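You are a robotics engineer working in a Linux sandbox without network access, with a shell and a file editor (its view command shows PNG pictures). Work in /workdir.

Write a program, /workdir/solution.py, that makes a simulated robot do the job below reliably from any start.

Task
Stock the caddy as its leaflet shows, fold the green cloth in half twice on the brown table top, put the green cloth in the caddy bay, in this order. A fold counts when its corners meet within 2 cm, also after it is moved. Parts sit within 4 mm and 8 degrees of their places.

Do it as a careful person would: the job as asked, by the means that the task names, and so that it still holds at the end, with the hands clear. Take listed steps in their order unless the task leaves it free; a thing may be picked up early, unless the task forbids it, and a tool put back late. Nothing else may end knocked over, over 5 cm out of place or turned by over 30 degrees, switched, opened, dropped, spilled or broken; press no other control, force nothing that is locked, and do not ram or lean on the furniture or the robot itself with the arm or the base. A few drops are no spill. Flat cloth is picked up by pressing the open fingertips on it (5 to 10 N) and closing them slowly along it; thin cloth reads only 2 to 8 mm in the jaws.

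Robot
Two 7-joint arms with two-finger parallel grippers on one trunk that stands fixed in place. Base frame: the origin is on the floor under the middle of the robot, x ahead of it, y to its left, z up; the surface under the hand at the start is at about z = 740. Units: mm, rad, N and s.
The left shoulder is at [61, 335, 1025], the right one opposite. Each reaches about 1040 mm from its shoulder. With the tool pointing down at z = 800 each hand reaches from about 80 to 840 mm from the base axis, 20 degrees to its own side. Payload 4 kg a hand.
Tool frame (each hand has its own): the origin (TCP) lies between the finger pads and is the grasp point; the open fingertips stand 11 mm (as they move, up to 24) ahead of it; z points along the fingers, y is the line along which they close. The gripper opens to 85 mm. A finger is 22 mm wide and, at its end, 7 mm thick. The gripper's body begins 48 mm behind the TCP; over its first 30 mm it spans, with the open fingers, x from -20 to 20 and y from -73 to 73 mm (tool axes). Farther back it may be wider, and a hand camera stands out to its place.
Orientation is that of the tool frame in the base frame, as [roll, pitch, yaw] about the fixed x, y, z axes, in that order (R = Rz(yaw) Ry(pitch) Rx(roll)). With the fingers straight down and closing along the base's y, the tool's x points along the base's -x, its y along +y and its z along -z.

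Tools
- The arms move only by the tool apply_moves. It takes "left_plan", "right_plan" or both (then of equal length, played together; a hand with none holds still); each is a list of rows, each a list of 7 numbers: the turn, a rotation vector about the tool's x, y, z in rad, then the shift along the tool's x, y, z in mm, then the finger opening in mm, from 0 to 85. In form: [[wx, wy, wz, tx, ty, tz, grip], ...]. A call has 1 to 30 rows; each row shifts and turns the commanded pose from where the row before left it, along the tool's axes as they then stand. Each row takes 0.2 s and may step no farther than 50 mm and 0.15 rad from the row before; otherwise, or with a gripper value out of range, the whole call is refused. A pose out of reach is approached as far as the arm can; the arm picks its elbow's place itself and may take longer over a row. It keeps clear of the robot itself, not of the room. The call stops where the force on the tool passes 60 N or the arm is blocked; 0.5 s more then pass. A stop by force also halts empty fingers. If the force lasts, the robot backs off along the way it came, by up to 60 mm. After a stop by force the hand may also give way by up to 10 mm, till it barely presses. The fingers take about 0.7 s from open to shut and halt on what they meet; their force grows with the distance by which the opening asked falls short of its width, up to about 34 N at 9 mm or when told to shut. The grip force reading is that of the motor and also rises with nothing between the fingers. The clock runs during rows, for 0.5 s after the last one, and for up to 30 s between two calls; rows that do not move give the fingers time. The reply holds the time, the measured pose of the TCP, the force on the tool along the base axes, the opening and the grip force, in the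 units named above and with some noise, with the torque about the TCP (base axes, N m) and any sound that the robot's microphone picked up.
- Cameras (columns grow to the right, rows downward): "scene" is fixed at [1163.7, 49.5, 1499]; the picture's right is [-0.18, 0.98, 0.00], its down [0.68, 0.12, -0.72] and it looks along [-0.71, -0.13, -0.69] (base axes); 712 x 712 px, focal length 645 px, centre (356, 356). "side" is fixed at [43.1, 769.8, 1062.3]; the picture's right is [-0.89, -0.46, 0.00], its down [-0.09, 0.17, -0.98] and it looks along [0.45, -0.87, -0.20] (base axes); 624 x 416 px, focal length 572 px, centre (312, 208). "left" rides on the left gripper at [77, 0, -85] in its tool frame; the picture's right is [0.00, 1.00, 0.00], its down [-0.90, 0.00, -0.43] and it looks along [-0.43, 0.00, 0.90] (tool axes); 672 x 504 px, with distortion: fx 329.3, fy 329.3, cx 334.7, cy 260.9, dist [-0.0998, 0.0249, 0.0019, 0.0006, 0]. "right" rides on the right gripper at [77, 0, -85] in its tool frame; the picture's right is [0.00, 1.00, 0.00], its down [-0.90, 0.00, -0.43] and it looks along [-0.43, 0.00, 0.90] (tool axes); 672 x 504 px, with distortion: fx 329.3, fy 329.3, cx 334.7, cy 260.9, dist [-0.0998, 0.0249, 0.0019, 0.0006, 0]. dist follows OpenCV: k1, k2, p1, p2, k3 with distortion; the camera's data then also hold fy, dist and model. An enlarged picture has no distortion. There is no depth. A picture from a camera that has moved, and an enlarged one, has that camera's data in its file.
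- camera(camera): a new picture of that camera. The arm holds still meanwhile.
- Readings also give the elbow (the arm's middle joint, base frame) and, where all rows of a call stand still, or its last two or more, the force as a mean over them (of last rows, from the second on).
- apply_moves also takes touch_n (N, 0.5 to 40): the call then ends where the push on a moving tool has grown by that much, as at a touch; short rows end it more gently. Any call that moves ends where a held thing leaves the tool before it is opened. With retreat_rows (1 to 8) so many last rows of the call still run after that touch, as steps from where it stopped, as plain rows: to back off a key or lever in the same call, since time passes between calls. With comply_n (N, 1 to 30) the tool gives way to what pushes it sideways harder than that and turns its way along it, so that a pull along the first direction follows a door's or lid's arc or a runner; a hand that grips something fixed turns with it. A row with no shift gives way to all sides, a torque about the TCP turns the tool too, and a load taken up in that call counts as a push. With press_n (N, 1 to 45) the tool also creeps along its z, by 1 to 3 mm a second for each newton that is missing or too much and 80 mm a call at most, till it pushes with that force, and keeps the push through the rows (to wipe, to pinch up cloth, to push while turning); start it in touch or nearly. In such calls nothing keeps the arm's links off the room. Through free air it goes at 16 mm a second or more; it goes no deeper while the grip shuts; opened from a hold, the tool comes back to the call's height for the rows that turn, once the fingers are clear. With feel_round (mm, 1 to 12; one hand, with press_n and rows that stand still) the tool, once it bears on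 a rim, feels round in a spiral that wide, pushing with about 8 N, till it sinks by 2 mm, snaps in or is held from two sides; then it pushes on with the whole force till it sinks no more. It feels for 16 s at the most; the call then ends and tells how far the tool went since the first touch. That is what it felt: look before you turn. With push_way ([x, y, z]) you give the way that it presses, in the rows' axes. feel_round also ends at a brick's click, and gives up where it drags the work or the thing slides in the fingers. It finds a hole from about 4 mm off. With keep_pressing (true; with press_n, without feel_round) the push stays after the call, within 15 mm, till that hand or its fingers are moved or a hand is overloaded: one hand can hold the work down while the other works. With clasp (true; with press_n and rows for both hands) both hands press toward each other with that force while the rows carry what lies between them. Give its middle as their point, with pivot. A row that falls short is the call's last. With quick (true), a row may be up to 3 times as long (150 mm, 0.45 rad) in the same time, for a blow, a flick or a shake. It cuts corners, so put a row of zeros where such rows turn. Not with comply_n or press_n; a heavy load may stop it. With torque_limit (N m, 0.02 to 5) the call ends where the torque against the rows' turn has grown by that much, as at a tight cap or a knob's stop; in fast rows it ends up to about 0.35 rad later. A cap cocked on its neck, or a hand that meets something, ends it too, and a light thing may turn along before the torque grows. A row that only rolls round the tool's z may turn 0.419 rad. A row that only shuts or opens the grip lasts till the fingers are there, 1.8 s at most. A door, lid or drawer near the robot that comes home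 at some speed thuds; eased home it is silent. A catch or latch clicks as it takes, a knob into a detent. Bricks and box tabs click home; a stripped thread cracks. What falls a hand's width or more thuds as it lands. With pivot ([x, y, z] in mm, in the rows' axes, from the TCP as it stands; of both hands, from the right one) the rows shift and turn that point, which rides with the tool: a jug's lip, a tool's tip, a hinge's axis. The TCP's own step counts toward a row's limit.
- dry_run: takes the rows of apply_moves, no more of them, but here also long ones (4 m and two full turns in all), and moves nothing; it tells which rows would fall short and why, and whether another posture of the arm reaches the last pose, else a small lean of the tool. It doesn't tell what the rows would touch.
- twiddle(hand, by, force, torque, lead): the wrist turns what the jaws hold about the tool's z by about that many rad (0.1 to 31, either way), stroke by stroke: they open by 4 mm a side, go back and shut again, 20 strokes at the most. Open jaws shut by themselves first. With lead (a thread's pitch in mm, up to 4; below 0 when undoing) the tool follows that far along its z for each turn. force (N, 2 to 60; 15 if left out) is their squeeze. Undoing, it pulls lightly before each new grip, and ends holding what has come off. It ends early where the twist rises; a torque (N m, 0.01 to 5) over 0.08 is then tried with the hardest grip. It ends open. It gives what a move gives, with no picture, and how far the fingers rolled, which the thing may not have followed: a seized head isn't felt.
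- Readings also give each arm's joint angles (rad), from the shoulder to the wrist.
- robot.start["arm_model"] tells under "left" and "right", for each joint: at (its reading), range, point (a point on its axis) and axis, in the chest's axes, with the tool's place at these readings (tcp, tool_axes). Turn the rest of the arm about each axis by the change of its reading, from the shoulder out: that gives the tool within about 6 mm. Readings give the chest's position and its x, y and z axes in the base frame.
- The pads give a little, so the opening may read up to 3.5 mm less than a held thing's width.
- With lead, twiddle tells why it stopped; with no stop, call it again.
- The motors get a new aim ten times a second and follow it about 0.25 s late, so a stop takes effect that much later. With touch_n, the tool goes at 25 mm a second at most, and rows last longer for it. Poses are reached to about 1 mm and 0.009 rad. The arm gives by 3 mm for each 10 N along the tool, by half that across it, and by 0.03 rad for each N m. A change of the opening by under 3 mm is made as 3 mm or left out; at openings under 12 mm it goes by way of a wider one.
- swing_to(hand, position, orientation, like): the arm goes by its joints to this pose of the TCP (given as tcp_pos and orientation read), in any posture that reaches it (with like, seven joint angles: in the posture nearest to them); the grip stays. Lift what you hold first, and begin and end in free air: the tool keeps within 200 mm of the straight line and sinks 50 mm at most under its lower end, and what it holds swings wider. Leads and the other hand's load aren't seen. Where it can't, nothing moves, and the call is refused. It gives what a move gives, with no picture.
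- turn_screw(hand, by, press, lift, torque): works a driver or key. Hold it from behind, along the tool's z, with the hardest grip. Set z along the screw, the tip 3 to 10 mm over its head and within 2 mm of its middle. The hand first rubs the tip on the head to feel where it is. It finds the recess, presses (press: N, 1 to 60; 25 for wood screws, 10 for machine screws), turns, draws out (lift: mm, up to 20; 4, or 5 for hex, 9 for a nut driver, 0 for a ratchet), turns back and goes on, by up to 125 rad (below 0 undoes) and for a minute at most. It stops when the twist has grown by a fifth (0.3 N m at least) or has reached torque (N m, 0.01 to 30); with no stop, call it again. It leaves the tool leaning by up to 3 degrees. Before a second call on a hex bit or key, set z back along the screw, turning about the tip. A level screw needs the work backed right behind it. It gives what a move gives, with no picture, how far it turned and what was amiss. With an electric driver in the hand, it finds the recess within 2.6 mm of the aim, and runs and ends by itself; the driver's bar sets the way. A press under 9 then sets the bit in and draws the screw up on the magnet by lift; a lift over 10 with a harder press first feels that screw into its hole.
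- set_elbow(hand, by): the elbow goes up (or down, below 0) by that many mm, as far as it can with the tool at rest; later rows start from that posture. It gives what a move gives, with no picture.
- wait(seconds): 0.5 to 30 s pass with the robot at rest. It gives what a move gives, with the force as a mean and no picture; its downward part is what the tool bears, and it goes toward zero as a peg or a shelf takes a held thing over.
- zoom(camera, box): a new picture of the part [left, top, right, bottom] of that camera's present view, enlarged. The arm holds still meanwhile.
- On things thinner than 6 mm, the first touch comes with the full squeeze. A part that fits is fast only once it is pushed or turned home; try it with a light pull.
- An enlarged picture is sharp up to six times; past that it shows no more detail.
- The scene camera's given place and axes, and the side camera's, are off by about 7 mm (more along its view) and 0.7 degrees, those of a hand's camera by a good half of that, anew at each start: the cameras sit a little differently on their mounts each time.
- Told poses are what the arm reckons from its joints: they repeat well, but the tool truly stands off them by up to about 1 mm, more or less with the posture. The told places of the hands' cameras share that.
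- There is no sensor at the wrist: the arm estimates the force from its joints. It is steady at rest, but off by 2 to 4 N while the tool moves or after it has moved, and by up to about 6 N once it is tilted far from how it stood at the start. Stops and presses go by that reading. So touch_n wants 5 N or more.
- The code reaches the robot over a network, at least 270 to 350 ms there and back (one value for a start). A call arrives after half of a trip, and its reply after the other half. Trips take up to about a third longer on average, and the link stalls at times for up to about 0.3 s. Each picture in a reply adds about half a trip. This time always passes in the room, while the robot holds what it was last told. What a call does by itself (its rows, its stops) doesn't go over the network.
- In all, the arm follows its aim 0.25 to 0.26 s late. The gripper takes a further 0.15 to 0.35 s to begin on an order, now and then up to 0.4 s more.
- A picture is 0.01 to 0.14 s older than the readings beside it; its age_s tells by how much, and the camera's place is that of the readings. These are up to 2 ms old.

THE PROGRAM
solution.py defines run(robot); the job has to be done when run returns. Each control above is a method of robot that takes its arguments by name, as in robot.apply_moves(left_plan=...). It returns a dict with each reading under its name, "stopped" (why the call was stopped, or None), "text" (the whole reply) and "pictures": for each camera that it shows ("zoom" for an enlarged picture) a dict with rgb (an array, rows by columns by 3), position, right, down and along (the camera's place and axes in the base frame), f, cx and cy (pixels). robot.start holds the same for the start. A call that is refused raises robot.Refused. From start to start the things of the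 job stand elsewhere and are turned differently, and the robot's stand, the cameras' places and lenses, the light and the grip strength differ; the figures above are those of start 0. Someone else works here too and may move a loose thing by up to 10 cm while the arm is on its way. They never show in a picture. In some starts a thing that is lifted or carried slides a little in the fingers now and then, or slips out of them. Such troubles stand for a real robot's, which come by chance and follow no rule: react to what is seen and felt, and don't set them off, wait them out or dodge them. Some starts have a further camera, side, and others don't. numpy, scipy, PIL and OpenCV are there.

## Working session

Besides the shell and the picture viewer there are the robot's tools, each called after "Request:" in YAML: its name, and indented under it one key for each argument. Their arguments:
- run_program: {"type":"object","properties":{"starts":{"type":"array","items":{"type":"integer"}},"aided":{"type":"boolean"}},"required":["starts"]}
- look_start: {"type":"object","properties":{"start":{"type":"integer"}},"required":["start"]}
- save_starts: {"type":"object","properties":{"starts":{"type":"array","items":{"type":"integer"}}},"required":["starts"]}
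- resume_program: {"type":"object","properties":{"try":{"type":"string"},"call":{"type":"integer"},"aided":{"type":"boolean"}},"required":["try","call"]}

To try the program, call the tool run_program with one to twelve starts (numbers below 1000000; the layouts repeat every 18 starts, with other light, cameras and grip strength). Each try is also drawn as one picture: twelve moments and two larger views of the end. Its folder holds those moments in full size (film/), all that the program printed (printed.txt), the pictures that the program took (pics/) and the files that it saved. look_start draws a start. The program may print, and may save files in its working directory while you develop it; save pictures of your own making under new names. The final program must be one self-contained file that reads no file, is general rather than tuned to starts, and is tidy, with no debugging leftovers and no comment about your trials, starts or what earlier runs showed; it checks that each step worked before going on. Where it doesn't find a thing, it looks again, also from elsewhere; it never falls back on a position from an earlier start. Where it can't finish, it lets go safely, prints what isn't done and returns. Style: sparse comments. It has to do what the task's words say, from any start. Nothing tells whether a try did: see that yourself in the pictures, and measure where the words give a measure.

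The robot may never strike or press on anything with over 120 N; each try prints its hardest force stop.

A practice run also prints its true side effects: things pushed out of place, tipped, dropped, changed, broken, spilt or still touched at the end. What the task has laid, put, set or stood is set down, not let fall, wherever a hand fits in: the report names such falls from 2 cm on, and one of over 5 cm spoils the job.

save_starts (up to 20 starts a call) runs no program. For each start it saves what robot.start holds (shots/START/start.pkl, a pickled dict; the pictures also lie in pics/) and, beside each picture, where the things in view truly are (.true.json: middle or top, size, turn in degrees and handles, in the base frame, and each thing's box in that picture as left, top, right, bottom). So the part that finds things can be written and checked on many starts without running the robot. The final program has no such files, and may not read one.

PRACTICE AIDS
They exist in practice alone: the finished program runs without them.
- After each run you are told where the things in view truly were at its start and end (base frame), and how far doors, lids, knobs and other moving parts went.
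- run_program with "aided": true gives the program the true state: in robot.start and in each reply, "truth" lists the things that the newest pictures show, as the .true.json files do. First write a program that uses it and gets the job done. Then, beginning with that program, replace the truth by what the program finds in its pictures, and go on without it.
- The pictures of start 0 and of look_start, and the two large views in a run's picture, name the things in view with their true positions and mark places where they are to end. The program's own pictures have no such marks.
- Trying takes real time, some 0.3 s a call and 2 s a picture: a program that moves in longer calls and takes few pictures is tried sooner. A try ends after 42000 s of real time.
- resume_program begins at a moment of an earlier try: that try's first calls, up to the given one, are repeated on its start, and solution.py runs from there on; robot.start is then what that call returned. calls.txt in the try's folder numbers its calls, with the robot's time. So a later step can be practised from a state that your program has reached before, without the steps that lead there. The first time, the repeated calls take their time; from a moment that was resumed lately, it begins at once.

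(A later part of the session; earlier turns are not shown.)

```bash
cd /workdir; cat src/f_stock.py
```

```text
# ---------------------------------------------------------------- stocking

def hand_points(grip):
    """Points on the outside of the fingers, the gripper and its camera, in the tool frame."""
    tip, half = tip_reach(grip), grip / 2
    points = [(x * wide, y * side, z) for x in (-1, 0, 1) for y in (-1, 1) for wide, side, z in (
        (11, half, tip), (11, half + 8, tip), (11, half + 11, tip - 18), (12, half + 16, tip - 35),
        (16, half + 27, tip - 48), (20, 63 + grip / 8, -52), (20, 63 + grip / 8, -80), (20, 30, -48))]
    points += [(*p[:2], z) for p in 45 * ring(12) for z in (-80, -120)]
    points += [(x, y, -72) for x in (45, 65, 95) for y in (-46, -23, 0, 23, 46)]
    return np.array(points, float)


def clearance(points, posts):
    """Least distance of the points from upright cylinders (place, radius, top)."""
    return min([np.maximum(np.hypot(*(points[:, :2] - place[:2]).T) - radius, points[:, 2] - top).min()
                for place, radius, top in posts] + [99.0])


def upright_tilt(axis):
    """How far the hand leans, away from its camera, when a part with this axis in the tool frame is upright."""
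    return np.arctan2(axis[0], -axis[2])


def resting_tilt(axis):
    """The tilt at which the hand sets such a part down: upright if it can lean that far, else lying."""
    if abs(axis[1]) > 0.7:
        return 0.0
    tilt = upright_tilt(axis)
    return tilt if abs(tilt) < 0.7 else wrap(tilt + np.pi / 2, np.pi)


class Stocking:
    """Finds the caddy and the parts and seats them, with the right hand. `held` is (foot, axis) in the tool frame."""
    LEEWAY = 18  # Room under a carried part: enough if it slides in the fingers, little to fall if it slips out.

    def __init__(self, rig):
        self.rig, self.arm, self.parts = rig, rig.right, leaflet_parts()
        self.caddy, self.held, self.span, self.misses = None, None, 0, 0

    def views_round(self, place):
        turns = (-1, 0, 1) if self.arm.pose()[3] < np.pi else (1, 0, -1)
        return [self.arm.look_at(place - 35 * k * Y, np.pi + k * np.pi / 2, 400) for k in turns]

    def survey(self):
        """Finds the caddy and the parts beside it, and sets the hand camera's mount by the caddy."""
        arm, views = self.arm, self.rig.start_views()
        self.rig.left.swing(self.rig.left.home)
        older = [view for view in views if view.mount is arm.mount]
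        guess = spot_caddy(older) or spot_caddy(views)
        arm.swing(arm.vantage(guess.centre if guess else arm.position, np.pi, 400))
        for attempt in range(4):
            views = self.views_round((guess.centre if guess else at((560, -300 + 150 * attempt), 0)) + 95 * Y)
            guess = spot_caddy(views)
            self.caddy = guess and fit_caddy(guess, views + older, (14, 8, 4, 3), arm.mount)
            if self.caddy:
                self.spot_parts(views)
                return
            arm.mount[:], older = 0, []
            guess = guess or spot_caddy(self.rig.fixed_views())
        raise Failed('the caddy was not found')

    def refit(self, views, guess=None):
        """Sharpens the caddy's place; tells whether the pictures show it where it was, or where guessed."""
        covers = [part.body(part.foot, part.axis, 3) for part in self.parts if part.foot is not None]
        caddy = fit_caddy(guess or self.caddy, views, (14, 8, 4, 3) if guess else (5, 3, 2), covers=covers)
        note('  caddy', caddy and caddy.point(-127, 0, 0) - self.caddy.point(-127, 0, 0))  #dev
        if caddy:
            self.caddy = caddy
            for part in self.parts:
                part.foot = caddy.point(*part.seat) if part.seated else part.foot
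        return caddy is not None

    def follow(self, views):
        """As refit, but also takes up a caddy that was moved."""
        return self.refit(views) or self.refit(views, spot_caddy(views))

    def find_caddy(self):
        for offset in (0, 150 * Y, -150 * Y):
            views = self.views_round(self.caddy.centre + offset)
            if self.refit(views, spot_caddy(views)):
                return
        raise Failed('the caddy was not found again')

    def spot_parts(self, views):
        """Notes where the pictures show the parts that are still loose; gives those."""
        poses = {part: spot_part(views, part, self.caddy) for part in self.parts if not part.seated}
        for part, pose in poses.items():
            part.foot, part.axis = pose or (part.foot, part.axis)
            told(self.rig, part, pose and pose[0], f'spot {pose and pose[1]}')  #dev
        return [part for part, pose in poses.items() if pose]

    def find(self, part):
        """Looks for the part where it was last seen, and then over the rest of the table."""
        places = [self.caddy.centre + offset for offset in (150 * Y, 0, 330 * Y, -200 * Y)]
        for place in places if part.foot is None else [part.foot, *places]:
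            views = self.views_round(place)
            if not self.follow(views):
                self.find_caddy()
            if part in self.spot_parts(views):
                return
        raise Failed(f'the {part.name} was not found')

    def posts(self, but):
        """What stands on the table and on the caddy."""
        posts = [(self.caddy.point(*Caddy.PEG, 0), 8, Caddy.PEG_TOP)]
        for part in self.parts:
            if part is not but and part.foot is not None:
                top = part.body(part.foot, part.axis)[:, 2].max()
                posts += [(part.foot + k * part.height * part.axis, part.radius, top) for k in (0, 0.5, 1)]
        return posts

    def room(self, part, position, yaw, lean, grip):
        """How much room the hand has in this pose."""
        points = position + hand_points(grip) @ attitude(yaw, lean).T
        own, outside = self.caddy.own(points), self.caddy.outside(points)
        inside = np.min([own[:, 0] - Caddy.BAY[0], Caddy.BAY[1] - own[:, 0], Caddy.BAY[2] - abs(own[:, 1])], 0)
        above = 2 * (own[:, 2] - np.where(own[:, 0] < Caddy.BAY[0] - 8, Caddy.BLOCK, Caddy.RIM))
        # The leaflet may stand right behind a far part, leaning back.
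        behind = max(part.body(part.foot, part.axis, 8)[:, 0].max(), self.caddy.centre[0] + Caddy.HALF[0] + 20)
        return min(clearance(points, self.posts(part)), np.max([outside, inside, above], 0).min(),
                   (behind + 0.4 * (points[:, 2] - TABLE) - points[:, 0]).min())

    def grasps(self, part):
        """Ways to take the part: the TCP's place, the yaw, the tilt and the span between the jaws."""
        across = 2 * part.radius
        if part.standing:
            tip = part.foot + part.hold * part.axis
            for yaw, tilt in product(np.arange(24) * np.pi / 12, np.arange(-4, 5) * 0.15):
                yield tip + Z * (tip_reach(across) * np.cos(tilt) + 11 * abs(tilt)), yaw, tilt, across
            return
        quarters, shifts = (range(4), (0, -1, 1)) if part.axis[2] < 0.25 else ((0, 2), (0, 1, 1.6))
        ways = list(product(quarters, np.arange(-2, 3) * 0.25, shifts))
        # To stand a lying part up the hand leans far over its top, and there is room for that only toward the right.
        for quarter, tilt, shift in ways + [(0, 0.95, 0)] * bool(part.axis[1] < -0.8):
            yaw, span = angle_of(part.axis) + quarter * np.pi / 2, part.height if quarter % 2 else across
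            along = attitude(yaw, tilt * heading(yaw))[:, 2]
            aside = 4 * heading(yaw) if quarter % 2 else 9 * part.axis
            tip = part.foot + part.axis * part.height / 2 + 8 * along + shift * aside
            tip[2] = max(tip[2], part.body(part.foot, part.axis)[:, 2].min() + 5 + 11 * np.sin(abs(tilt)))
            yield tip - tip_reach(span) * along, yaw, tilt, span

    def best_grasp(self, part):
        """The one with most room, or None. The hand leans only as far as the reach asks, or to stand the part up."""
        options = []
        for position, yaw, tilt, span in self.grasps(part):
            lean = tilt * heading(yaw)
            axis = part.axis @ attitude(yaw, lean)
            if self.arm.reaches(position + 60 * Z, yaw, lean) and -0.65 < resting_tilt(axis) < 0.9:
                room = self.room(part, position, yaw, lean, min(span + 18, 85))
                stands = -axis[2] > 0.78 and room > 4
                turn = abs(self.arm.roll(position, yaw, lean) - np.pi)
                merit = min(room, 20) + 40 * stands - 25 * abs(tilt) - 12 * (span == part.height) - turn
                options += [(merit, position, yaw, tilt, span)] * bool(room > 3)
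        note('  grasp merit', options and round(max(o[0] for o in options)))  #dev
        return max(options, key=lambda o: o[0])[1:] if options else None

    def nudge(self, part):
        """Draws the part away from the caddy's walls with the shut fingertips on top of it."""
        arm, caddy, middle = self.arm, self.caddy, part.foot + 0.45 * part.height * part.axis
        own, top = caddy.own(middle)[:2], middle[2] + (0.55 * part.height if part.standing else part.radius)
        high = part.body(part.foot, part.axis)[:, 2].max() + 25 - top
        out = own - np.clip(own, np.negative(Caddy.HALF), Caddy.HALF)
        way = unit(caddy.axes[:, :2] @ out if out.any() else at(caddy.bay - middle, 0))
        goal = at(middle, top + tip_reach(0))
        yaws = [yaw for yaw in angle_of(way) + np.arange(4) * np.pi / 2 if arm.reaches(goal + 65 * Z, yaw)]
        if not yaws:
            raise Failed(f'the {part.name} is out of reach')
        yaw = max(yaws, key=lambda a: min(self.room(part, goal, a, LEVEL, 0), 6) + 9 * abs(heading(a) @ way))
        arm.fly(goal + high * Z, yaw, grip=0)
        arm.go(dict(to=goal - 8 * Z), touch_n=6, step=3)
        note('nudge', arm.position - goal, arm.read('contact_force'), way)  #dev
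        arm.go(dict(by=22 * way), dict(by=40 * Z), step=5)

    def seat_yaw(self, part):
        """The yaw with most room at the part's seat."""
        options = []
        for yaw in self.caddy.pose[2] + np.arange(0, 2 * np.pi, np.pi / 8):
            lean = upright_tilt(self.held[1]) * heading(yaw)
            position = self.caddy.point(*part.seat) - attitude(yaw, lean) @ self.held[0]
            if self.arm.reaches(position + 80 * Z, yaw, lean):
                room = self.room(part, position, yaw, lean, 2 * part.radius + 14)
                inward = -heading(yaw) @ unit(self.caddy.centre - at(position, 0))
                options.append((min(room, 18) + 3 * inward - abs(self.arm.roll(position, yaw, lean) - np.pi), yaw))
        if not options:
            raise Mishap(f'the seat of the {part.name} is out of reach')
        return max(options)[1]

    def measure(self, view, part, reaches):
        """Sharpens the part's place; tells whether the picture shows it there."""
        mark = part.foot + part.mark_middle * part.axis

        def placing(x):
            axis = rotation(x[2] * Z) @ part.axis
            return mark + at(x, 0) - part.mark_middle * axis, axis

        swing = 0.01 if part.shows_axis else 1e-4
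        foot, axis, agree = fit_part([view], part, placing, np.array([2, 2, swing]) * reaches[0], reaches)
        told(self.rig, part, foot, f'measure {agree:.2f} {evidence(view, part, foot, axis):.2f}')  #dev
        if agree > 0.3:
            part.foot, part.axis = foot, axis
        # A lying part may hide most of its mark behind its body.
        return agree > 0.3 and evidence(view, part, foot, axis) > (0.3 if part.standing else 0.1)

    def pick(self, part, position, yaw, tilt, span):
        arm, self.span = self.arm, span
        lean, middle = tilt * heading(yaw), part.height / 2
        offset = position - part.foot - middle * part.axis
        above = Z * (part.body(part.foot, part.axis)[:, 2].max() + 18 + tip_reach(self.span) - position[2])
        arm.fly(arm.pulled_in(at(position, CRUISE), lean), yaw, lean, grip=min(self.span + 18, 85))
        for reaches in ((9, 5, 2.5), (4, 2.5, 1.5)):
            if not self.measure(arm.look(), part, reaches):
                raise Mishap(f'the {part.name} is not where it was')
            position = part.foot + middle * part.axis + offset
            arm.go(dict(to=position + above))
        if arm.go(dict(to=position + above - 10 * Z), dict(to=position), touch_n=12):
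            raise Mishap(f'the hand met something on its way to the {part.name}')
        arm.go(dict(grip=self.span - 7), rest=2)
        note('grip', part.name, arm.width, arm.read('finger_force'), 'tilt', round(tilt, 2), 'yaw', round(yaw, 2))  #dev
        if not self.holding():
            raise Mishap(f'the {part.name} is not in the jaws')
        view = arm.look()
        self.measure(view, part, (3, 2, 1.5))
        self.note_held(view, part)

    def holding(self):
        return -4.5 < self.arm.width - self.span < 4

    def note_held(self, view, part):
        self.held = (part.foot - self.arm.position) @ self.arm.axes, part.axis @ self.arm.axes
        part.in_camera = view.local(part.foot), part.axis @ view.pose()[1]

    def in_hand(self, view, part):
        """Notes how the part now sits in the jaws: as before, unless the picture clearly shows that it slid."""
        if not self.holding():
            raise Mishap(f'the {part.name} slipped')
        (eye, axes), grasp, across = view.pose(), self.arm.position, self.arm.axes[:, 1]
        foot, axis = eye + axes @ part.in_camera[0], axes @ part.in_camera[1]

        def fit(sunk, tipped):
            def placing(x):
                turn = rotation((tipped + x[2]) * part.shows_axis * across)
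                return grasp + turn @ (foot - grasp) - (sunk + x[0]) * Z + x[1] * np.cross(across, Z), turn @ axis
            return fit_part([view], part, placing, np.array([4, 3, 0.05]), (3, 2, 1.5))

        now = fit(0, 0)
        for tips in ([0], np.arange(-3, 4) * 0.1)[:1 + part.shows_axis]:
            if now[2] < 0.7:
                best = max((fit(sunk, tipped) for sunk in range(0, 21, 3) for tipped in tips),
                           key=lambda f: f[2] - np.linalg.norm(f[0] - foot) / 200)
                now = best if best[2] > now[2] + 0.15 else now
        note('  in hand', (now[0] - foot) @ self.arm.axes, 57 * (now[1] - axis), round(now[2], 2), self.arm.width)  #dev
        part.foot, part.axis = now[:2] if now[2] > 0.7 and np.linalg.norm(now[0] - foot) > 2 else (foot, axis)
        told(self.rig, part, part.foot, 'held')  #dev
        self.note_held(view, part)

    def ground(self, part, points):
        """The least height at which to pass each of these places."""
        heights = np.where(self.caddy.outside(points) < 12, Caddy.RIM + self.LEEWAY, TABLE + 9)
        for place, radius, top in self.posts(part):
            near = np.linalg.norm((points - place)[..., :2], axis=-1) < radius + 11
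            heights = np.maximum(heights, (top + self.LEEWAY) * near)
        return heights

    def carry(self, part, foot, yaw, tilt):
        """Takes the held part's foot to that place by the lowest way: straight, or round by the bay."""
        arm, lean = self.arm, tilt * heading(yaw)
        start = arm.pose()
        end = arm.changed(start, dict(to=foot - attitude(yaw, lean) @ self.held[0], yaw=yaw, lean=lean))
        core = np.linspace(self.held[0], self.held[0] + part.height * self.held[1], 5)
        points, shares = np.r_[hand_points(self.span), part.body(*self.held), core], np.linspace(0, 1, 41)[:, None]

        def route(bow, turned):
            poses = start + (end - start) * np.where(np.arange(8) < 3, shares, np.minimum(shares / turned, 1))
            poses[:, :3] += bow * np.sin(np.pi * shares ** 1.5) * self.caddy.axes[:, 0]
            way = np.array([at(p, 0) + points @ attitude(p[3], p[4:7]).T for p in poses])
            poses[:, 2] = maximum_filter1d((self.ground(part, way) - way[..., 2]).max(1), 9)
            return poses[::4]

        def cost(poses):
            legs = np.diff(poses, axis=0)
            rows = np.maximum(np.linalg.norm(legs[:, :3], axis=1) / 35, np.linalg.norm(legs[:, 3:7], axis=1) / 0.14)
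            reached = all(arm.reaches(p[:3], p[3], p[4:7]) for p in poses[1:-1])
            return not reached, rows @ (poses[1:, 2] - TABLE - np.linalg.norm(self.held[0]) + 10) ** 2

        poses = min((route(*way) for way in product((0, 40, 80, 120, 160), (0.5, 1))), key=cost)
        note('  route', *(poses[:, 2] - TABLE - np.linalg.norm(self.held[0])).astype(int))  #dev
        arm.go(*[dict(to=p[:3], yaw=p[3], lean=p[4:7]) for p in (*poses, end)], step=35)

    def line_up(self, part):
        """Brings the part over its seat, until a picture shows both as they were thought to be."""
        confirmed = False
        for _ in range(5):
            held, above = self.held, self.caddy.point(*part.seat[:2], max(part.entry, Caddy.RIM) + self.LEEWAY)
            self.carry(part, above, self.seat_yaw(part), upright_tilt(held[1]))
            view = self.arm.look()
            self.in_hand(view, part)
            if not (self.follow([view]) or confirmed):
                self.find_caddy()
                confirmed = dist(self.caddy.point(*part.seat), above) < 2
            elif (dist(self.caddy.point(*part.seat), above) < 6 and np.linalg.norm(self.held[0] - held[0]) < 4
                  and abs(upright_tilt(self.held[1]) - upright_tilt(held[1])) < 0.07):
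                return
        raise Mishap(f'the {part.name} could not be lined up with its seat')

    def insert(self, part):
        arm, seat = self.arm, self.caddy.point(*part.seat)
        goal, depth = seat - arm.axes @ self.held[0], part.entry - seat[2]
        arm.go(dict(to=goal + Z * (depth + 5)))
        touched = arm.go(dict(to=goal + Z * (depth + 3)), dict(to=goal), touch_n=8, step=4)
        note('  down', touched, arm.position - goal, arm.read('contact_force'))  #dev
        if touched and arm.position[2] - goal[2] > 5:
            self.rig.play({arm: [[0] * 6 + [arm.grip]] * 3}, press_n=10, feel_round=3,
                          push_way=(-Z @ arm.axes).tolist())
            note('  felt', arm.position - goal)  #dev
        return arm.position[2] - goal[2] < min(depth - 4, 12)

    def release(self, part):
        part.foot, part.axis = self.arm.position + self.arm.axes @ self.held[0], self.arm.axes @ self.held[1]
        self.held = None
        self.arm.go(dict(grip=min(self.span + 12, 85)))
        self.arm.go(dict(by=Z * (part.height - part.hold + 25)))

    def set_in_bay(self, part):
        """Sets the held part down in the bay: upright if it can be, else lying with its top toward the right."""
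        middle, tilt = self.caddy.bay, resting_tilt(self.held[1])
        axes = {yaw: attitude(yaw, tilt * heading(yaw)) @ self.held[1] for yaw in np.pi * np.linspace(1.5, 0.5, 5)}
        yaw = min(axes, key=lambda a: (not self.arm.reaches(middle + 90 * Z, a, tilt * heading(a)),
                                       round(2 * axes[a][1])))
        foot = middle - at(part.height / 2 * axes[yaw], part.body(np.zeros(3), axes[yaw])[:, 2].min())
        self.carry(part, foot + 40 * Z, yaw, tilt)
        self.arm.go(dict(by=-20 * Z))
        self.arm.go(dict(by=-24 * Z), touch_n=7, step=4)
        self.release(part)

    def sits(self, view, part):
        self.refit([view])
        seat = self.caddy.point(*part.seat)
        foot, _, agree = fit_part([view], part, lambda x: (seat + x, Z), np.array([4, 4, 0.7]), (3, 2, 1.5))
        told(self.rig, part, foot, f'sits {agree:.2f} {foot - seat}')  #dev
        return agree > 0.4 and dist(foot, seat) < 4 and -9 < foot[2] - seat[2] < 6

    def advance(self, part):
        """One round with the part: seats it, or first stands it in the bay if it fell. Tells whether it then sits."""
        if part.axis[2] > 0.9 and dist(part.foot + part.mark_middle * part.axis, self.caddy.point(*part.seat)) < 10:
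            if self.sits(self.arm.look_at(part.foot, self.caddy.pose[2] + np.pi, 240), part):
                return True
        grasp = self.best_grasp(part)
        self.misses += 1
        if grasp is None or self.misses % 3 == 0:
            self.nudge(part)
            return False
        self.pick(part, *grasp)
        self.misses = 0
        if part.axis[2] < 0.999 or self.caddy.raised(part.foot):
            self.set_in_bay(part)
            return False
        for _ in range(3):
            self.line_up(part)
            if self.insert(part):
                self.release(part)
                return self.sits(self.arm.look(), part)
        raise Mishap(f'the {part.name} does not go into its seat')

    def let_go(self, part):
        """Frees the hand after a mishap; a part that it still holds is set down first."""
        if self.held is not None and self.holding():
            self.set_in_bay(part)
        self.held = None
        self.arm.go(dict(grip=min(self.span + 18, 85)))

    def stock(self, part):
        for attempt in range(14):
            try:
                if attempt or part.foot is None:
                    self.let_go(part)
                    self.find(part)
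                if self.advance(part):
                    part.seated, part.foot, part.axis = True, self.caddy.point(*part.seat), Z
                    return
            except Mishap as mishap:
                note('MISHAP', mishap)  #dev
                self.arm.look(); self.rig.fixed_views()  #dev
                continue
        self.let_go(part)
        raise Failed(f'the {part.name} could not be seated')
```

```bash
cd /workdir; cat src/a_head.py src/c_caddy.py src/d_parts.py
```

```text
"""Stocks the caddy, folds the green cloth twice and lays it in the caddy's bay."""
from contextlib import suppress
from functools import partial
from itertools import product

import cv2
import numpy as np
from scipy.ndimage import maximum_filter1d
from scipy.optimize import least_squares
from scipy.spatial.transform import Rotation

X, Y, Z = np.eye(3)
TABLE = 740.0
HANDS = ('left', 'right')


class Failed(Exception):
    """The job cannot go on."""


class Mishap(Failed):
    """A step went wrong, and may be tried again."""


def at(p, z):
    return np.array([p[0], p[1], z], float)


def unit(v):
    return v / np.linalg.norm(v)


def dist(p, q):
    return float(np.hypot(p[0] - q[0], p[1] - q[1]))


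def heading(angle):
    return np.array([np.cos(angle), np.sin(angle), 0.0])


def angle_of(v):
    return float(np.arctan2(v[1], v[0]))


def wrap(angle, period=2 * np.pi):
    return (angle + period / 2) % period - period / 2


def rotation(vector):
    return cv2.Rodrigues(np.array(vector, float))[0]


def ring(n):
    a = np.arange(n) * 2 * np.pi / n
    return np.c_[np.cos(a), np.sin(a), 0 * a]


def tip_reach(grip):
    """How far the fingertips stand ahead of the TCP at this opening."""
    return float(np.interp(grip, [0, 15, 30, 40, 50, 55, 71, 85], [24, 23.9, 23.3, 22.1, 20.6, 19.8, 15.8, 11]))


# ---------------------------------------------------------------- the caddy

class Caddy:
    """The caddy's place. Its own x runs from the block with the holes toward the bay."""
    HALF = (162.5, 100.0)
    BAY = (-86.8, 157.0, 94.4)
    FLOOR, BLOCK, RIM, PEG_TOP = 746.0, 762.0, 770.0, 807.0
    HOLES = ((-127.6, 60.1, 24.4), (-127.6, -62.0, 15.5))
    PEG = (-127.3, -6.0)

    def __init__(self, x, y, turn):
        self.pose = np.array([x, y, turn], float)
        self.centre = np.array([x, y, 0.0])
        self.axes = rotation([0, 0, turn])

    def point(self, x, y, z):
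        return self.centre + self.axes @ [x, y, z]

    def own(self, points):
        return (np.asarray(points) - self.centre) @ self.axes

    @property
    def bay(self):
        return self.point((self.BAY[0] + self.BAY[1]) / 2, 0, self.FLOOR)

    def outside(self, points):
        return (abs(self.own(points)[..., :2]) - self.HALF).max(-1)

    def raised(self, points):
        """Which points lie over the walls or the block."""
        outside = self.outside(points)
        return (outside < 4) & ((outside > -11) | (self.own(points)[..., 0] < self.BAY[0]))

    def floor(self, point, radius):
        """The height of what bears a round thing at this place."""
        if self.outside(point) > 0:
            return TABLE
        own = self.own(point)
        sunk = own[0] > self.BAY[0] or any(dist(own, hole) < hole[2] - radius + 5 for hole in self.HOLES)
        return self.FLOOR if sunk else self.BLOCK

    def outline(self, view):
        """Points on the border of the blue paint as the camera sees it, with their outward normals."""
        (length, width), (near, far, inner) = self.HALF, self.BAY
        sides = [((-length, -85), (-length, 85), (-1, 0), self.BLOCK), ((length, -85), (length, 85), (1, 0), self.RIM),
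                 ((near, -70), (near, 70), (1, 0), self.RIM), ((far, -70), (far, 70), (-1, 0), self.RIM)]
        for s in (1, -1):
            sides += [((-75, s * width), (150, s * width), (0, s), self.RIM),
                      ((-155, s * width), (-105, s * width), (0, s), self.BLOCK),
                      ((-65, s * inner), (135, s * inner), (0, -s), self.RIM)]
        rows = [[*p, *n, top, self.FLOOR] for a, b, n, top in sides for p in np.linspace(a, b, 12)]
        rows += [[x + r * n[0], y + r * n[1], -n[0], -n[1], self.BLOCK, self.BLOCK]
                 for x, y, r in self.HOLES for n in ring(32)]
        rows = np.array(rows)
        points, normals = rows[:, :2] @ self.axes.T[:2] + self.centre, rows[:, 2:4] @ self.axes.T[:2]
        facing = ((view.told - points) * normals).sum(1) > 0
        points[:, 2] = np.where(facing, rows[:, 5], rows[:, 4])
        return points + normals * view.local(points)[:, 2:] * 0.2 / view.focal[0], normals


def spot_caddy(views):
    """Matches the caddy's plan against the blue in the pictures."""
    cells = grid((200, -750), (1050, 600), 4, 764)
    blue = sum(v.sample(cells, v.tone('blue')) * v.shows(cells) for v in views).astype(np.float32)
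    patch = grid((-216, -216), (217, 217), 4, 0)
    best = (0, None)
    for turn in np.arange(0, 2 * np.pi, 0.06):
        trial = Caddy(0, 0, turn)
        paint = trial.raised(patch)
        kernel = paint - 0.6 * (~paint & (trial.outside(patch) < 22))
        score = cv2.filter2D(blue, -1, (kernel / paint.sum()).astype(np.float32), borderType=cv2.BORDER_CONSTANT)
        k = np.unravel_index(np.argmax(score), score.shape)
        if score[k] > best[0]:
            best = (score[k], Caddy(*cells[k][:2], turn))
    return best[1] if best[0] > 0.3 else None


def fit_caddy(caddy, views, reaches, mount=None, covers=()):
    """Snaps the caddy to the pictures' edges, and with it the camera's `mount` if given. None if it won't fit."""
    free = 3 if mount is None else 9
    images = [v.contrast('blue') for v in views]
    for reach in reaches:
        found, expected = [], 0
        for view, image in zip(views, images):
            points, normals = caddy.outline(view)
            shown = view.shows(points) & ~view.hidden(points, covers)
            hits, sound = view.edges(points, normals, image, reach, 18)
            sound &= shown
            expected += ((normals[shown] @ caddy.axes)[:, :2] ** 2).sum(0)
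            found.append((view, view.local(hits[sound]), caddy.own(points[sound]), normals[sound] @ caddy.axes))
        if sum(len(f[1]) for f in found) < 20:
            return None

        def misses(x):
            trial, shift = Caddy(*x[:3]), None if mount is None else x[3:]
            return np.concatenate([((trial.own(v.lift(rays, p[:, 2], shift)) - p) * n).sum(1)
                                   for v, rays, p, n in found] + [x[3:] / MOUNT_SPREAD[:free - 3]] * 4)

        start = caddy.pose if mount is None else np.r_[caddy.pose, mount]
        fit = least_squares(misses, start, loss='cauchy', f_scale=reach / 6,
                            x_scale=np.r_[3, 3, 0.02, MOUNT_SPREAD][:free])
        caddy = Caddy(*fit.x[:3])
        if mount is not None:
            mount[:] = fit.x[3:]
    normals = np.concatenate([f[3] for f in found])
    agreeing = (normals[abs(fit.fun[:len(normals)]) < 1.2, :2] ** 2).sum(0)
    return caddy if np.all(agreeing > np.maximum(0.55 * expected, 4)) else None


# ---------------------------------------------------------------- the parts

class Part:
    """A round part. Its mark is the cylinder (colour, radius, from and to what height) by which it is seen."""

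    def __init__(self, name, radius, height, mark, barrel, hold, seat):
        self.name, self.radius, self.height, self.barrel = name, radius, height, barrel
        self.tone, self.mark = mark[0], mark[1:]
        self.mark_middle, self.hold, self.seat = (mark[2] + mark[3]) / 2, hold, seat
        # A mark that is about as long as it is wide tells nothing of the direction.
        self.shows_axis = abs(mark[3] - mark[2] - 2 * mark[1]) > 20
        self.reversible = seat[2] == Caddy.BLOCK
        self.entry = Caddy.PEG_TOP if self.reversible else Caddy.BLOCK
        self.foot, self.axis, self.in_camera, self.seated = None, Z, None, False

    def rims(self, foot, axis, mark=None):
        radius, low, high = mark or self.mark
        a = unit(np.cross(axis, X if abs(axis[0]) < 0.7 else Y))
        rim = radius * ring(48) @ np.array([a, np.cross(axis, a), axis])
        return np.r_[foot + low * axis + rim, foot + high * axis + rim]

    def body(self, foot, axis, margin=0):
        return self.rims(foot, axis, (self.radius + margin, -margin, self.height + margin))

    @property
    def standing(self):
        return self.axis[2] > 0.96


def leaflet_parts():
    """The parts in the order of the leaflet's steps, each with its seat in the caddy."""
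    return [Part('filler tub', 24.5, 42, ('red', 24.4, 34.2, 41.7), (23.6, 0.7, 34), 25, (*Caddy.HOLES[0][:2], Caddy.FLOOR)),
            Part('roller sleeve', 17, 76, ('yellow', 16.7, 1.7, 76.1), None, 44, (*Caddy.PEG, Caddy.BLOCK)),
            Part('stain bottle', 14.5, 66, ('grey', 10.4, 51.3, 66), (14.4, 0.5, 44), 24, (*Caddy.HOLES[1][:2], Caddy.FLOOR))]


def outline_hits(view, part, foot, axis, reach, caddy):
    """Seeks the mark's outline in the picture; given the caddy, all of the part's outline that is not sunk in it.

    Gives how many places were tried, and a row for each hit: eye, tangent plane's normal, rim's radius and height."""
    sight = unit(foot + part.mark_middle * axis - view.eye)
    side = unit(np.cross(axis, sight))
    ways = ring(60) @ np.array([side, np.cross(sight, side), sight])
    shapes = [part.mark, part.barrel] if caddy and part.barrel else [part.mark]
    tried, rows = 0, []
    for shape in shapes:
        radius, low, high = shape
        normals, heights = ways, np.where(ways @ axis > 0, high, low)
        if shape is part.barrel:
            normals, heights = ways[ways @ axis < 0][::2], heights[ways @ axis < 0][::2]
        if caddy:
            along = np.arange(low + 3, high, 2.5 / max(np.linalg.norm(np.cross(axis, sight)), 0.1))
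            normals, heights = np.r_[normals, np.repeat([side, -side], len(along), 0)], np.r_[heights, along, along]
        outward = normals - np.outer(normals @ axis, axis)
        points = foot + np.outer(heights, axis) + radius * outward / np.linalg.norm(outward, axis=1)[:, None]
        # The glossy cap has no steady colour of its own: close by, any edge will do.
        any_edge = shape is part.barrel or part.tone == 'grey' and reach <= 3
        hits, sound = view.edges(points, normals, view.shades if any_edge else view.contrast(part.tone), reach, 7)
        shown = view.shows(points)
        if caddy:
            shown &= ~caddy.raised(points) | (points[:, 2] > Caddy.BLOCK)
        if len(shapes) > 1 and (shape is part.mark) == (axis @ sight > 0):
            shown &= ~view.hidden(points, [part.rims(foot, axis, shapes[shape is part.mark])])
        normals = np.cross(hits - view.eye, np.cross(normals, sight))
        normals /= np.linalg.norm(normals, axis=1)[:, None]
        tried += shown.sum()
        rows.append(np.c_[np.tile(view.eye, (len(hits), 1)), normals, radius + 0 * heights, heights][sound & shown])
    return tried, np.concatenate(rows)


def fit_part(views, part, placing, spread, reaches, caddy=None):
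    """Fits the outline; placing(x) gives (foot, axis). Gives them and the share of the outline that agrees."""
    def misses(x):
        foot, axis = placing(x)
        slant = normals @ axis
        return ((foot - eyes) * normals).sum(1) + heights * slant + radii * np.sqrt(np.maximum(1 - slant ** 2, 0))

    x = np.zeros(len(spread))
    for reach in reaches:
        tried, rows = zip(*(outline_hits(view, part, *placing(x), reach, caddy) for view in views))
        rows = np.concatenate(rows)
        if len(rows) < 12:
            return (*placing(x), 0.0)
        eyes, normals, radii, heights = rows[:, :3], rows[:, 3:6], rows[:, 6], rows[:, 7]
        x = least_squares(lambda x: np.r_[misses(x), x / spread], x, loss='cauchy', f_scale=reach / 5, x_scale=spread).x
    close = abs(misses(x)) < 0.5 + np.linalg.norm(placing(x)[0] - eyes, axis=1) / 600
    return (*placing(x), close.sum() / max(sum(tried), 24 * len(views)))


def guess_part(view, part, caddy, leaning):
    """Poses (foot, axis) that would explain a blob of the mark's colour: leaning, or else standing or lying."""
    if leaning:
        axes = np.concatenate([np.sin(a) * ring(16) + np.cos(a) * Z for a in (0.35, 0.7, 1.0, 1.3)])
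        stances = [(None, z, axes) for z in range(755, 840, 7)]
    else:
        stances = [(level, level + rise, axes) for level in (TABLE, Caddy.FLOOR, Caddy.BLOCK)
                   for rise, axes in ((part.mark_middle, [Z]), (part.radius, ring(36)))]
    masks = [cv2.morphologyEx(view.tone(part.tone).astype(np.uint8), cv2.MORPH_OPEN, np.ones((k, k))) for k in (3, 7)]
    for contour in (c for mask in masks for c in cv2.findContours(mask, cv2.RETR_EXTERNAL, cv2.CHAIN_APPROX_SIMPLE)[0]):
        blob = cv2.convexHull(contour).astype(np.float32) + 0.5
        m = cv2.moments(blob)
        if m['m00'] < 40 or cv2.contourArea(contour) < 0.5 * m['m00']:
            continue
        ray = view.ray([m['m10'] / m['m00'], m['m01'] / m['m00']])
        for level, z, axes in stances:
            mark = view.lift(ray, z)
            borne = caddy.outside(mark) < 45 if leaning else caddy.floor(mark, part.radius) == level
            if not (borne and 250 < mark[0] < 1050 and abs(mark[1]) < 750 and view.shows(mark)):
                continue
            for axis in axes:
                foot = mark - part.mark_middle * axis
                if leaning and not -4 < foot[2] - part.radius * np.hypot(*axis[:2]) - TABLE < 30:
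                    continue
                shape = view.hull(part.rims(foot, axis))
                common = cv2.intersectConvexConvex(shape, blob)[0]
                if common > (0.35 if leaning else 0.5) * (cv2.contourArea(shape) + m['m00'] - common):
                    yield foot, axis


def evidence(view, part, foot, axis):
    """How much more of the mark's colour the picture has inside its silhouette than just round it."""
    shape = view.hull(part.rims(foot, axis))[:, 0] - 0.5
    low = np.maximum(shape.min(0).astype(int) - 12, 0)
    high = np.maximum(shape.max(0).astype(int) + 13, 0)
    window = np.s_[low[1]:high[1], low[0]:high[0]]
    clear, colour = view.clear[window], view.tone(part.tone)[window]
    if not clear.any():
        return 0.0
    inside = cv2.fillConvexPoly(np.zeros(clear.shape, np.uint8), ((shape - low) * 16).astype(np.int32), 1, shift=4)
    around = clear & (cv2.dilate(inside, np.ones((17, 17))) > cv2.dilate(inside, np.ones((3, 3))))
    inside = clear & (inside > 0)
    if not around.any() or inside.sum() <= 0.4 * cv2.contourArea(shape):
        return 0.0
    return float(colour[inside].mean() - 1.5 * colour[around].mean())


def flanks(view, part, foot, axis):
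    """How far the picture has an edge along both sides of the body, from 0 to 1."""
    side = unit(np.cross(axis, foot - view.eye))
    line = foot + np.linspace(0.08, 0.7, 12)[:, None] * part.height * axis
    share = 1.0
    for way in (side, -side):
        points = line[:, None] + (part.radius + np.linspace(-2.4, 2.4, 5))[:, None] * way
        shades = view.sample(points, view.shades)
        step = np.linalg.norm(shades[:, 2:] - shades[:, :-2], axis=-1).max(1)
        share *= np.mean(np.clip((step - 3) / 8, 0, 1) * view.shows(points[:, 2]))
    return float(share)


def spot_part(views, part, caddy):
    """The pose (foot, axis) on which the pictures from different places agree best, or None."""
    def colour(pose):
        scores = sorted(evidence(view, part, *pose) for view in views)
        return (scores[-1] + 2 * scores[-2]) / 3

    def merit(pose):
        return colour(pose) + np.mean([flanks(view, part, *pose) for view in views])

    def moved(pose, turn, shift=0):
        axis = rotation(turn) @ pose[1]
        return pose[0] + part.mark_middle * (pose[1] - axis) + shift, axis

    def guesses(leaning):
        return [pose for view in views for pose in guess_part(view, part, caddy, leaning)]

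    def propped(pose):
        return caddy.raised(part.body(*pose, 2)).any()

    def fitted(start, free):
        freedom = np.ones(6) if free else np.array([1, 1, 0, 0, 0, 1])
        *pose, agree = fit_part(views, part, lambda x: moved(start, (freedom * x)[3:], (freedom * x)[:3]),
                                np.repeat([15, 0.5], 3), (6, 6, 4, 2.5, 1.5), caddy)
        seen_twice = sum(view.shows(pose[0] + part.mark_middle * pose[1]) for view in views) > 1
        return seen_twice * (agree + colour(pose) / 2), pose

    def alike(a, b, angle, gap):
        return a[1] @ b[1] > np.cos(angle) and np.linalg.norm(a[0] - b[0] + part.mark_middle * (a[1] - b[1])) < gap

    best = max(guesses(False), key=lambda pose: colour(pose) + 0.06 * pose[1][2], default=None)
    if best and not best[1][2]:
        best = max((moved(best, a * Z) for a in np.radians(range(0, 360, 5))), key=merit)
    if best: note('    flat', part.name[:6], best[1], round(colour(best), 2), round(merit(best), 2))  #dev
    if best and colour(best) < 0.45 and merit(best) < 1.0:
        best = None
    if not best or propped(best) or (colour(best) < 0.62 if best[1][2] else merit(best) < 1.2):
        starts = [best] if best else []
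        for pose in sorted((pose for pose in guesses(True) if colour(pose) > 0.15), key=merit, reverse=True):
            if len(starts) < 9 and not any(alike(pose, start, 0.35, 15) for start in starts):
                starts.append(pose)
        score, best = fitted(best, False) if best else (0, None)
        rival, leaning = max((fitted(start, True) for start in starts), key=lambda fit: fit[0], default=(0, None))
        note('    lean', part.name[:6], round(score, 2), round(rival, 2), leaning and leaning[1])  #dev
        if rival > max(score + 0.04, 0.8):
            if not best or (propped(leaning) or rival > score + 0.25) and not alike(best, leaning, 0.2, 7):
                best = leaning
    return moved(best, np.pi * Z) if best and part.reversible and best[1][1] > 0 and best[1][2] < 0.1 else best
```

```bash
cd /workdir; cat dev/x16.py; cat dev/res.sh; ls runs/041_start356 | head; grep -n -i "sleeve\|roller\|MISHAP\|TRIAL\|nudge\|merit" runs/041_start356/log.txt | cut -c1-220 | sed -n 1,140p
```

```text
TRIALS = (4, 1, 3)
def run(robot):
    rig = Rig(robot); st = Stocking(rig); st.survey(); arm = st.arm
    rng = np.random.default_rng(int(robot.start['pictures']['scene']['rgb'].sum()))
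    play, armed = rig.play, [0]
    def dropping(plans, **options):
        if not armed[0]: return play(plans, **options)
        armed[0] = 0; rows = np.array(plans[arm], float)
        moved = np.cumsum(np.linalg.norm(rows[::-1, 3:6], axis=1))[::-1]
        k = int(np.argmax(np.r_[moved, 0] < rng.uniform(15, 100)))
        k = min(k, len(rows) - 1); rows[k:, 6] = st.span + 7
        play({arm: rows[:k + 3].tolist()}); note('DROP row', k, 'of', len(rows), 'left', round(moved[k]))
        raise Mishap('dropped')
    rig.play = dropping
    for part, count in zip(st.parts, TRIALS):
        origin = None
        for trial in range(count):
            t0, n0 = rig.reading['time_s'], len(KEPT)
            try:
                try:
                    grasp = st.best_grasp(part); st.pick(part, *grasp)
                    if origin is None: origin = st.arm.pulled_in(part.foot + 60 * Z) - 60 * Z - 15 * X * (part.foot[0] > 650), grasp[1]
                    else: st.carry(part, origin[0] + 40 * Z, origin[1], upright_tilt(st.held[1]))
                    armed[0] = 1; st.line_up(part)
                except (Mishap, TypeError) as m:
                    note('TRIAL', part.name, trial, m)
                armed[0] = 0
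                st.let_go(part); st.find(part)
                t = TRUTH(rig)[part.name]; note('LANDED', part.name, st.caddy.own(np.array(t['centre'])), 'tilt', t.get('tilt'), 'pic', len(KEPT) - 1)
                st.stock(part); part.seated = trial == count - 1
                note('RESULT ok', part.name, round(rig.reading['time_s'] - t0), TRUTH(rig)[part.name].get('tilt'))
            except Failed as f:
                t = TRUTH(rig)[part.name]
                note('RESULT FAILED', part.name, f, st.caddy.own(np.array(t['centre'])), t.get('tilt')); break
    rig.left.fly(at((560, 480), 1020), np.pi); arm.look_at(st.caddy.point(-127, 0, 0), np.pi, 200)
for d in runs/$1_start*; do echo == ${d##*start}; grep -E "LANDED|RESULT|TRIAL" $d/log.txt | grep -v dropped | sed 's/filler tub/T/g;s/roller sleeve/S/g;s/stain bottle/B/g;s/LANDED //;s/RESULT //;s/tilt //;s/\.[0-9]*//g' | tr -s ' ' | cut -c1-70 | tr '\n' '|' ; echo; done
calls.txt
film
film.png
kept.pkl
log.txt
pics
printed.txt
solution.py
2:    flat roller [0. 0. 1.] 0.86 1.53
5:   spot [0. 0. 1.] roller pic 2 err [ 1.8 -1.4  0. ] tilt 0 t 27.5
7:  grasp merit 59
14:TRIAL filler tub 0 dropped
18:    flat roller [0. 0. 1.] 0.85 1.5
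21:   spot [0. 0. 1.] roller pic 8 err [ 3.1 -3.   0. ] tilt 0 t 63.9
24:  grasp merit 60
32:    flat roller [0. 0. 1.] 0.86 1.41
35:   spot [0. 0. 1.] roller pic 14 err [ 0.5 -0.2  0. ] tilt 0 t 106.5
37:  grasp merit 60
50:  grasp merit 54
58:TRIAL filler tub 1 dropped
62:    flat roller [0. 0. 1.] 0.89 1.52
65:   spot [0. 0. 1.] roller pic 25 err [ 1.  -1.9  0. ] tilt 0 t 166.9
68:  grasp merit 60
77:    flat roller [0. 0. 1.] 0.85 1.35
80:   spot [0. 0. 1.] roller pic 31 err [ 0.8 -0.3  0. ] tilt 0 t 209.4
82:  grasp merit 60
95:  grasp merit 54
103:TRIAL filler tub 2 dropped
106:    flat roller [0. 0. 1.] 0.9 1.51
109:   spot [0. 0. 1.] roller pic 42 err [ 0.9 -1.8  0. ] tilt 0 t 267.6
112:  grasp merit 19
120:    flat roller [0. 0. 1.] 0.87 1.39
123:   spot [0. 0. 1.] roller pic 48 err [-1.7 -0.2  0. ] tilt 0 t 313.4
125:  grasp merit 34
134:    flat roller [0. 0. 1.] 0.87 1.45
137:   spot [0. 0. 1.] roller pic 54 err [ 0.8 -0.4  0. ] tilt 0 t 353.9
139:  grasp merit 60
152:  grasp merit 54
160:TRIAL filler tub 3 dropped
164:    flat roller [0. 0. 1.] 0.87 1.44
167:   spot [0. 0. 1.] roller pic 65 err [ 1.5 -1.7  0. ] tilt 0 t 412.2
170:  grasp merit 55
183:  grasp merit 49
184:   measure 0.90 0.88 roller pic 71 err [-0.8 -2.4  0. ] tilt 0 t 448.1
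185:   measure 0.90 0.86 roller pic 72 err [-0.8 -2.3  0. ] tilt 0 t 449.9
186:grip roller sleeve 34.8 30.8 tilt 0.45 yaw 3.4
187:   measure 0.96 0.71 roller pic 73 err [-1.4 -2.   0. ] tilt 0 t 456.9
190:TRIAL roller sleeve 0 dropped
192:    flat roller [1. 0. 0.] 0.47 0.47
193:    lean roller 0.0 1.14 [-0.9 -0.   0.4]
195:   spot [-0.9 -0.   0.4] roller pic 76 err [-0.2 -2.2 -3. ] tilt 109 t 475.7
197:LANDED roller sleeve [-47.3  -9.1 774. ] tilt 109 pic 76
198:  grasp merit 20
199:   measure 0.98 0.28 roller pic 77 err [-1.6 -0.7 -3. ] tilt 109 t 485.9
200:   measure 0.90 0.25 roller pic 78 err [-1.8 -0.7 -3. ] tilt 109 t 487.9
201:grip roller sleeve 34.8 31.0 tilt 0.0 yaw -3.09
202:   measure 0.91 0.03 roller pic 79 err [-2.4 -1.  -3. ] tilt 109 t 494.7
205:    flat roller [-0.4  0.9  0. ] 0.38 0.44
206:    lean roller 0 0.22 [ 1.  -0.1 -0.1]
208:   spot None roller pic 82 err None tilt 90 t 520.1
211:    flat roller [ 0.6 -0.8  0. ] 0.33 0.37
212:    lean roller 0 0.27 [0.6 0.5 0.6]
214:   spot None roller pic 85 err None tilt 90 t 539.8
217:    flat roller [1. 0. 0.] 0.38 0.38
218:    lean roller 0 0.24 [ 1.  -0.  -0.1]
220:   spot None roller pic 88 err None tilt 90 t 558.0
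223:    flat roller [0. 0. 1.] 0.19 0.19
224:    lean roller 0 0.29 [0.8 0.4 0.4]
226:   spot None roller pic 91 err None tilt 90 t 581.1
229:    flat roller [-0.1 -1.   0. ] 0.44 0.94
230:    lean roller 0 1.26 [ 0. -1.  0.]
232:   spot [ 0. -1.  0.] roller pic 94 err [-1.9  0.7 -2. ] tilt 90 t 597.1
234:  grasp merit 34
235:   measure 0.90 0.13 roller pic 95 err [-1.3 -0.7 -2. ] tilt 90 t 610.2
236:   measure 0.95 0.26 roller pic 96 err [-1.2 -0.6 -2. ] tilt 90 t 612.2
237:grip roller sleeve 34.8 30.4 tilt 0.95 yaw -1.57
238:   measure 0.83 0.43 roller pic 97 err [-1.4 -0.5 -2. ] tilt 90 t 619.3
241:    flat roller [-0.4 -0.9  0. ] 0.35 0.55
242:    lean roller 0 0.8 [-0.   0.1  1. ]
244:   spot [-0.   0.1  1. ] roller pic 100 err [-0.6 -5.8 -0.9] tilt 180 t 645.5
246:  grasp merit 60
247:   measure 0.73 0.18 roller pic 101 err [-9.8  1.4 -0.9] tilt 180 t 657.7
248:MISHAP the roller sleeve is not where it was
250:    flat roller [1.  0.1 0. ] 0.43 0.43
251:    lean roller 0 0.82 [-0.   0.2  1. ]
253:   spot [-0.   0.2  1. ] roller pic 105 err [-1.  -7.7  0.1] tilt 180 t 673.7
255:  grasp merit 60
256:   measure 0.50 0.23 roller pic 106 err [-0.7 -7.1  0.1] tilt 180 t 685.0
257:MISHAP the roller sleeve is not where it was
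259:    flat roller [-0.4 -0.9  0. ] 0.49 0.69
260:    lean roller 0.31 0.83 [-0.   0.1  1. ]
262:   spot [-0.   0.1  1. ] roller pic 110 err [-1.  -6.4 -1.7] tilt 180 t 700.7
264:  grasp merit 60
266:nudge [ 0.8 -0.3  0.3] [0.7 0.4 1.5] [0. 1. 0.]
268:    flat roller [-0.3 -0.9  0. ] 0.5 0.68
269:    lean roller 0.34 0.83 [-0.   0.2  1. ]
271:   spot [-0.   0.2  1. ] roller pic 113 err [-1.1 -7.4  0.6] tilt 180 t 736.2
273:  grasp merit 60
274:   measure 0.53 0.18 roller pic 114 err [-4.2 -6.5  0.6] tilt 180 t 748.4
275:MISHAP the roller sleeve is not where it was
277:    flat roller [-0.4 -0.9  0. ] 0.48 0.69
278:    lean roller 0.28 0.83 [-0.   0.1  1. ]
280:   spot [-0.   0.1  1. ] roller pic 118 err [-1.2 -6.5 -1.1] tilt 180 t 764.3
282:  grasp merit 60
283:   measure 0.63 0.18 roller pic 119 err [-11.1   1.4  -1.1] tilt 180 t 775.8
284:MISHAP the roller sleeve is not where it was
286:    flat roller [-0.4 -0.9  0. ] 0.44 0.62
287:    lean roller 0 0.81 [-0.   0.2  1. ]
289:   spot [-0.   0.2  1. ] roller pic 123 err [-1.  -7.7  0.2] tilt 180 t 791.6
291:  grasp merit 60
293:nudge [ 0.6  0.  -1.4] [0.7 0.9 0.5] [0. 1. 0.]
295:    flat roller [-0.4 -0.9  0. ] 0.47 0.65
296:    lean roller 0.36 0.85 [-0.   0.1  1. ]
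298:   spot [-0.   0.1  1. ] roller pic 126 err [-1.5 -6.9 -0.3] tilt 180 t 825.7
300:  grasp merit 60
301:   measure 0.55 0.16 roller pic 127 err [-7.8 -4.1 -0.3] tilt 180 t 839.4
302:MISHAP the roller sleeve is not where it was
304:    flat roller [-0.4 -0.9  0. ] 0.5 0.68
305:    lean roller 0.31 0.82 [-0.   0.1  1. ]
307:   spot [-0.   0.1  1. ] roller pic 131 err [-1.2 -5.3 -1.8] tilt 180 t 855.5
309:  grasp merit 60
310:   measure 0.70 0.16 roller pic 132 err [-10.4   2.   -1.8] tilt 180 t 870.3
311:MISHAP the roller sleeve is not where it was
313:    flat roller [-0.4 -0.9  0. ] 0.43 0.57
314:    lean roller 0 0.81 [-0.1 -0.2  1. ]
316:   spot [-0.1 -0.2  1. ] roller pic 136 err [3.4 6.  1.4] tilt 180 t 886.8
318:  grasp merit 60
320:nudge [ 0.7  0.3 -3. ] [-0.2  0.9  1.9] [-0.4 -0.9  0. ]
322:    flat roller [-1.  -0.1  0. ] 0.43 0.44
323:    lean roller 0 0.81 [0.  0.2 1. ]
325:   spot [0.  0.2 1. ] roller pic 139 err [-1.4 -9.  -0.2] tilt 180 t 926.4
327:  grasp merit 60
328:   measure 0.52 0.23 roller pic 140 err [-2.2 -8.3 -0.2] tilt 180 t 937.8
329:MISHAP the roller sleeve is not where it was
331:    flat roller [-0.4 -0.9  0. ] 0.42 0.58
332:    lean roller 0 0.85 [-0.   0.1  1. ]
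334:   spot [-0.   0.1  1. ] roller pic 144 err [-0.9 -5.4 -1.3] tilt 180 t 953.8
336:  grasp merit 60
337:   measure 0.67 0.20 roller pic 145 err [-8.3  1.2 -1.3] tilt 180 t 967.1
338:MISHAP the roller sleeve is not where it was
340:    flat roller [-1.  -0.1  0. ] 0.47 0.48
341:    lean roller 0.14 0.84 [-0.   0.2  1. ]
343:   spot [-0.   0.2  1. ] roller pic 149 err [-0.8 -8.1 -0.2] tilt 180 t 983.2
345:  grasp merit 60
347:nudge [ 0.3 -0.2 -1.1] [-0.8 -0.3  1.2] [0.4 0.9 0. ]
348:RESULT FAILED roller sleeve the roller sleeve could not be seated [ 33.8   3.7 784. ] 180
349:  grasp merit 59
356:TRIAL stain bottle 0 dropped
```

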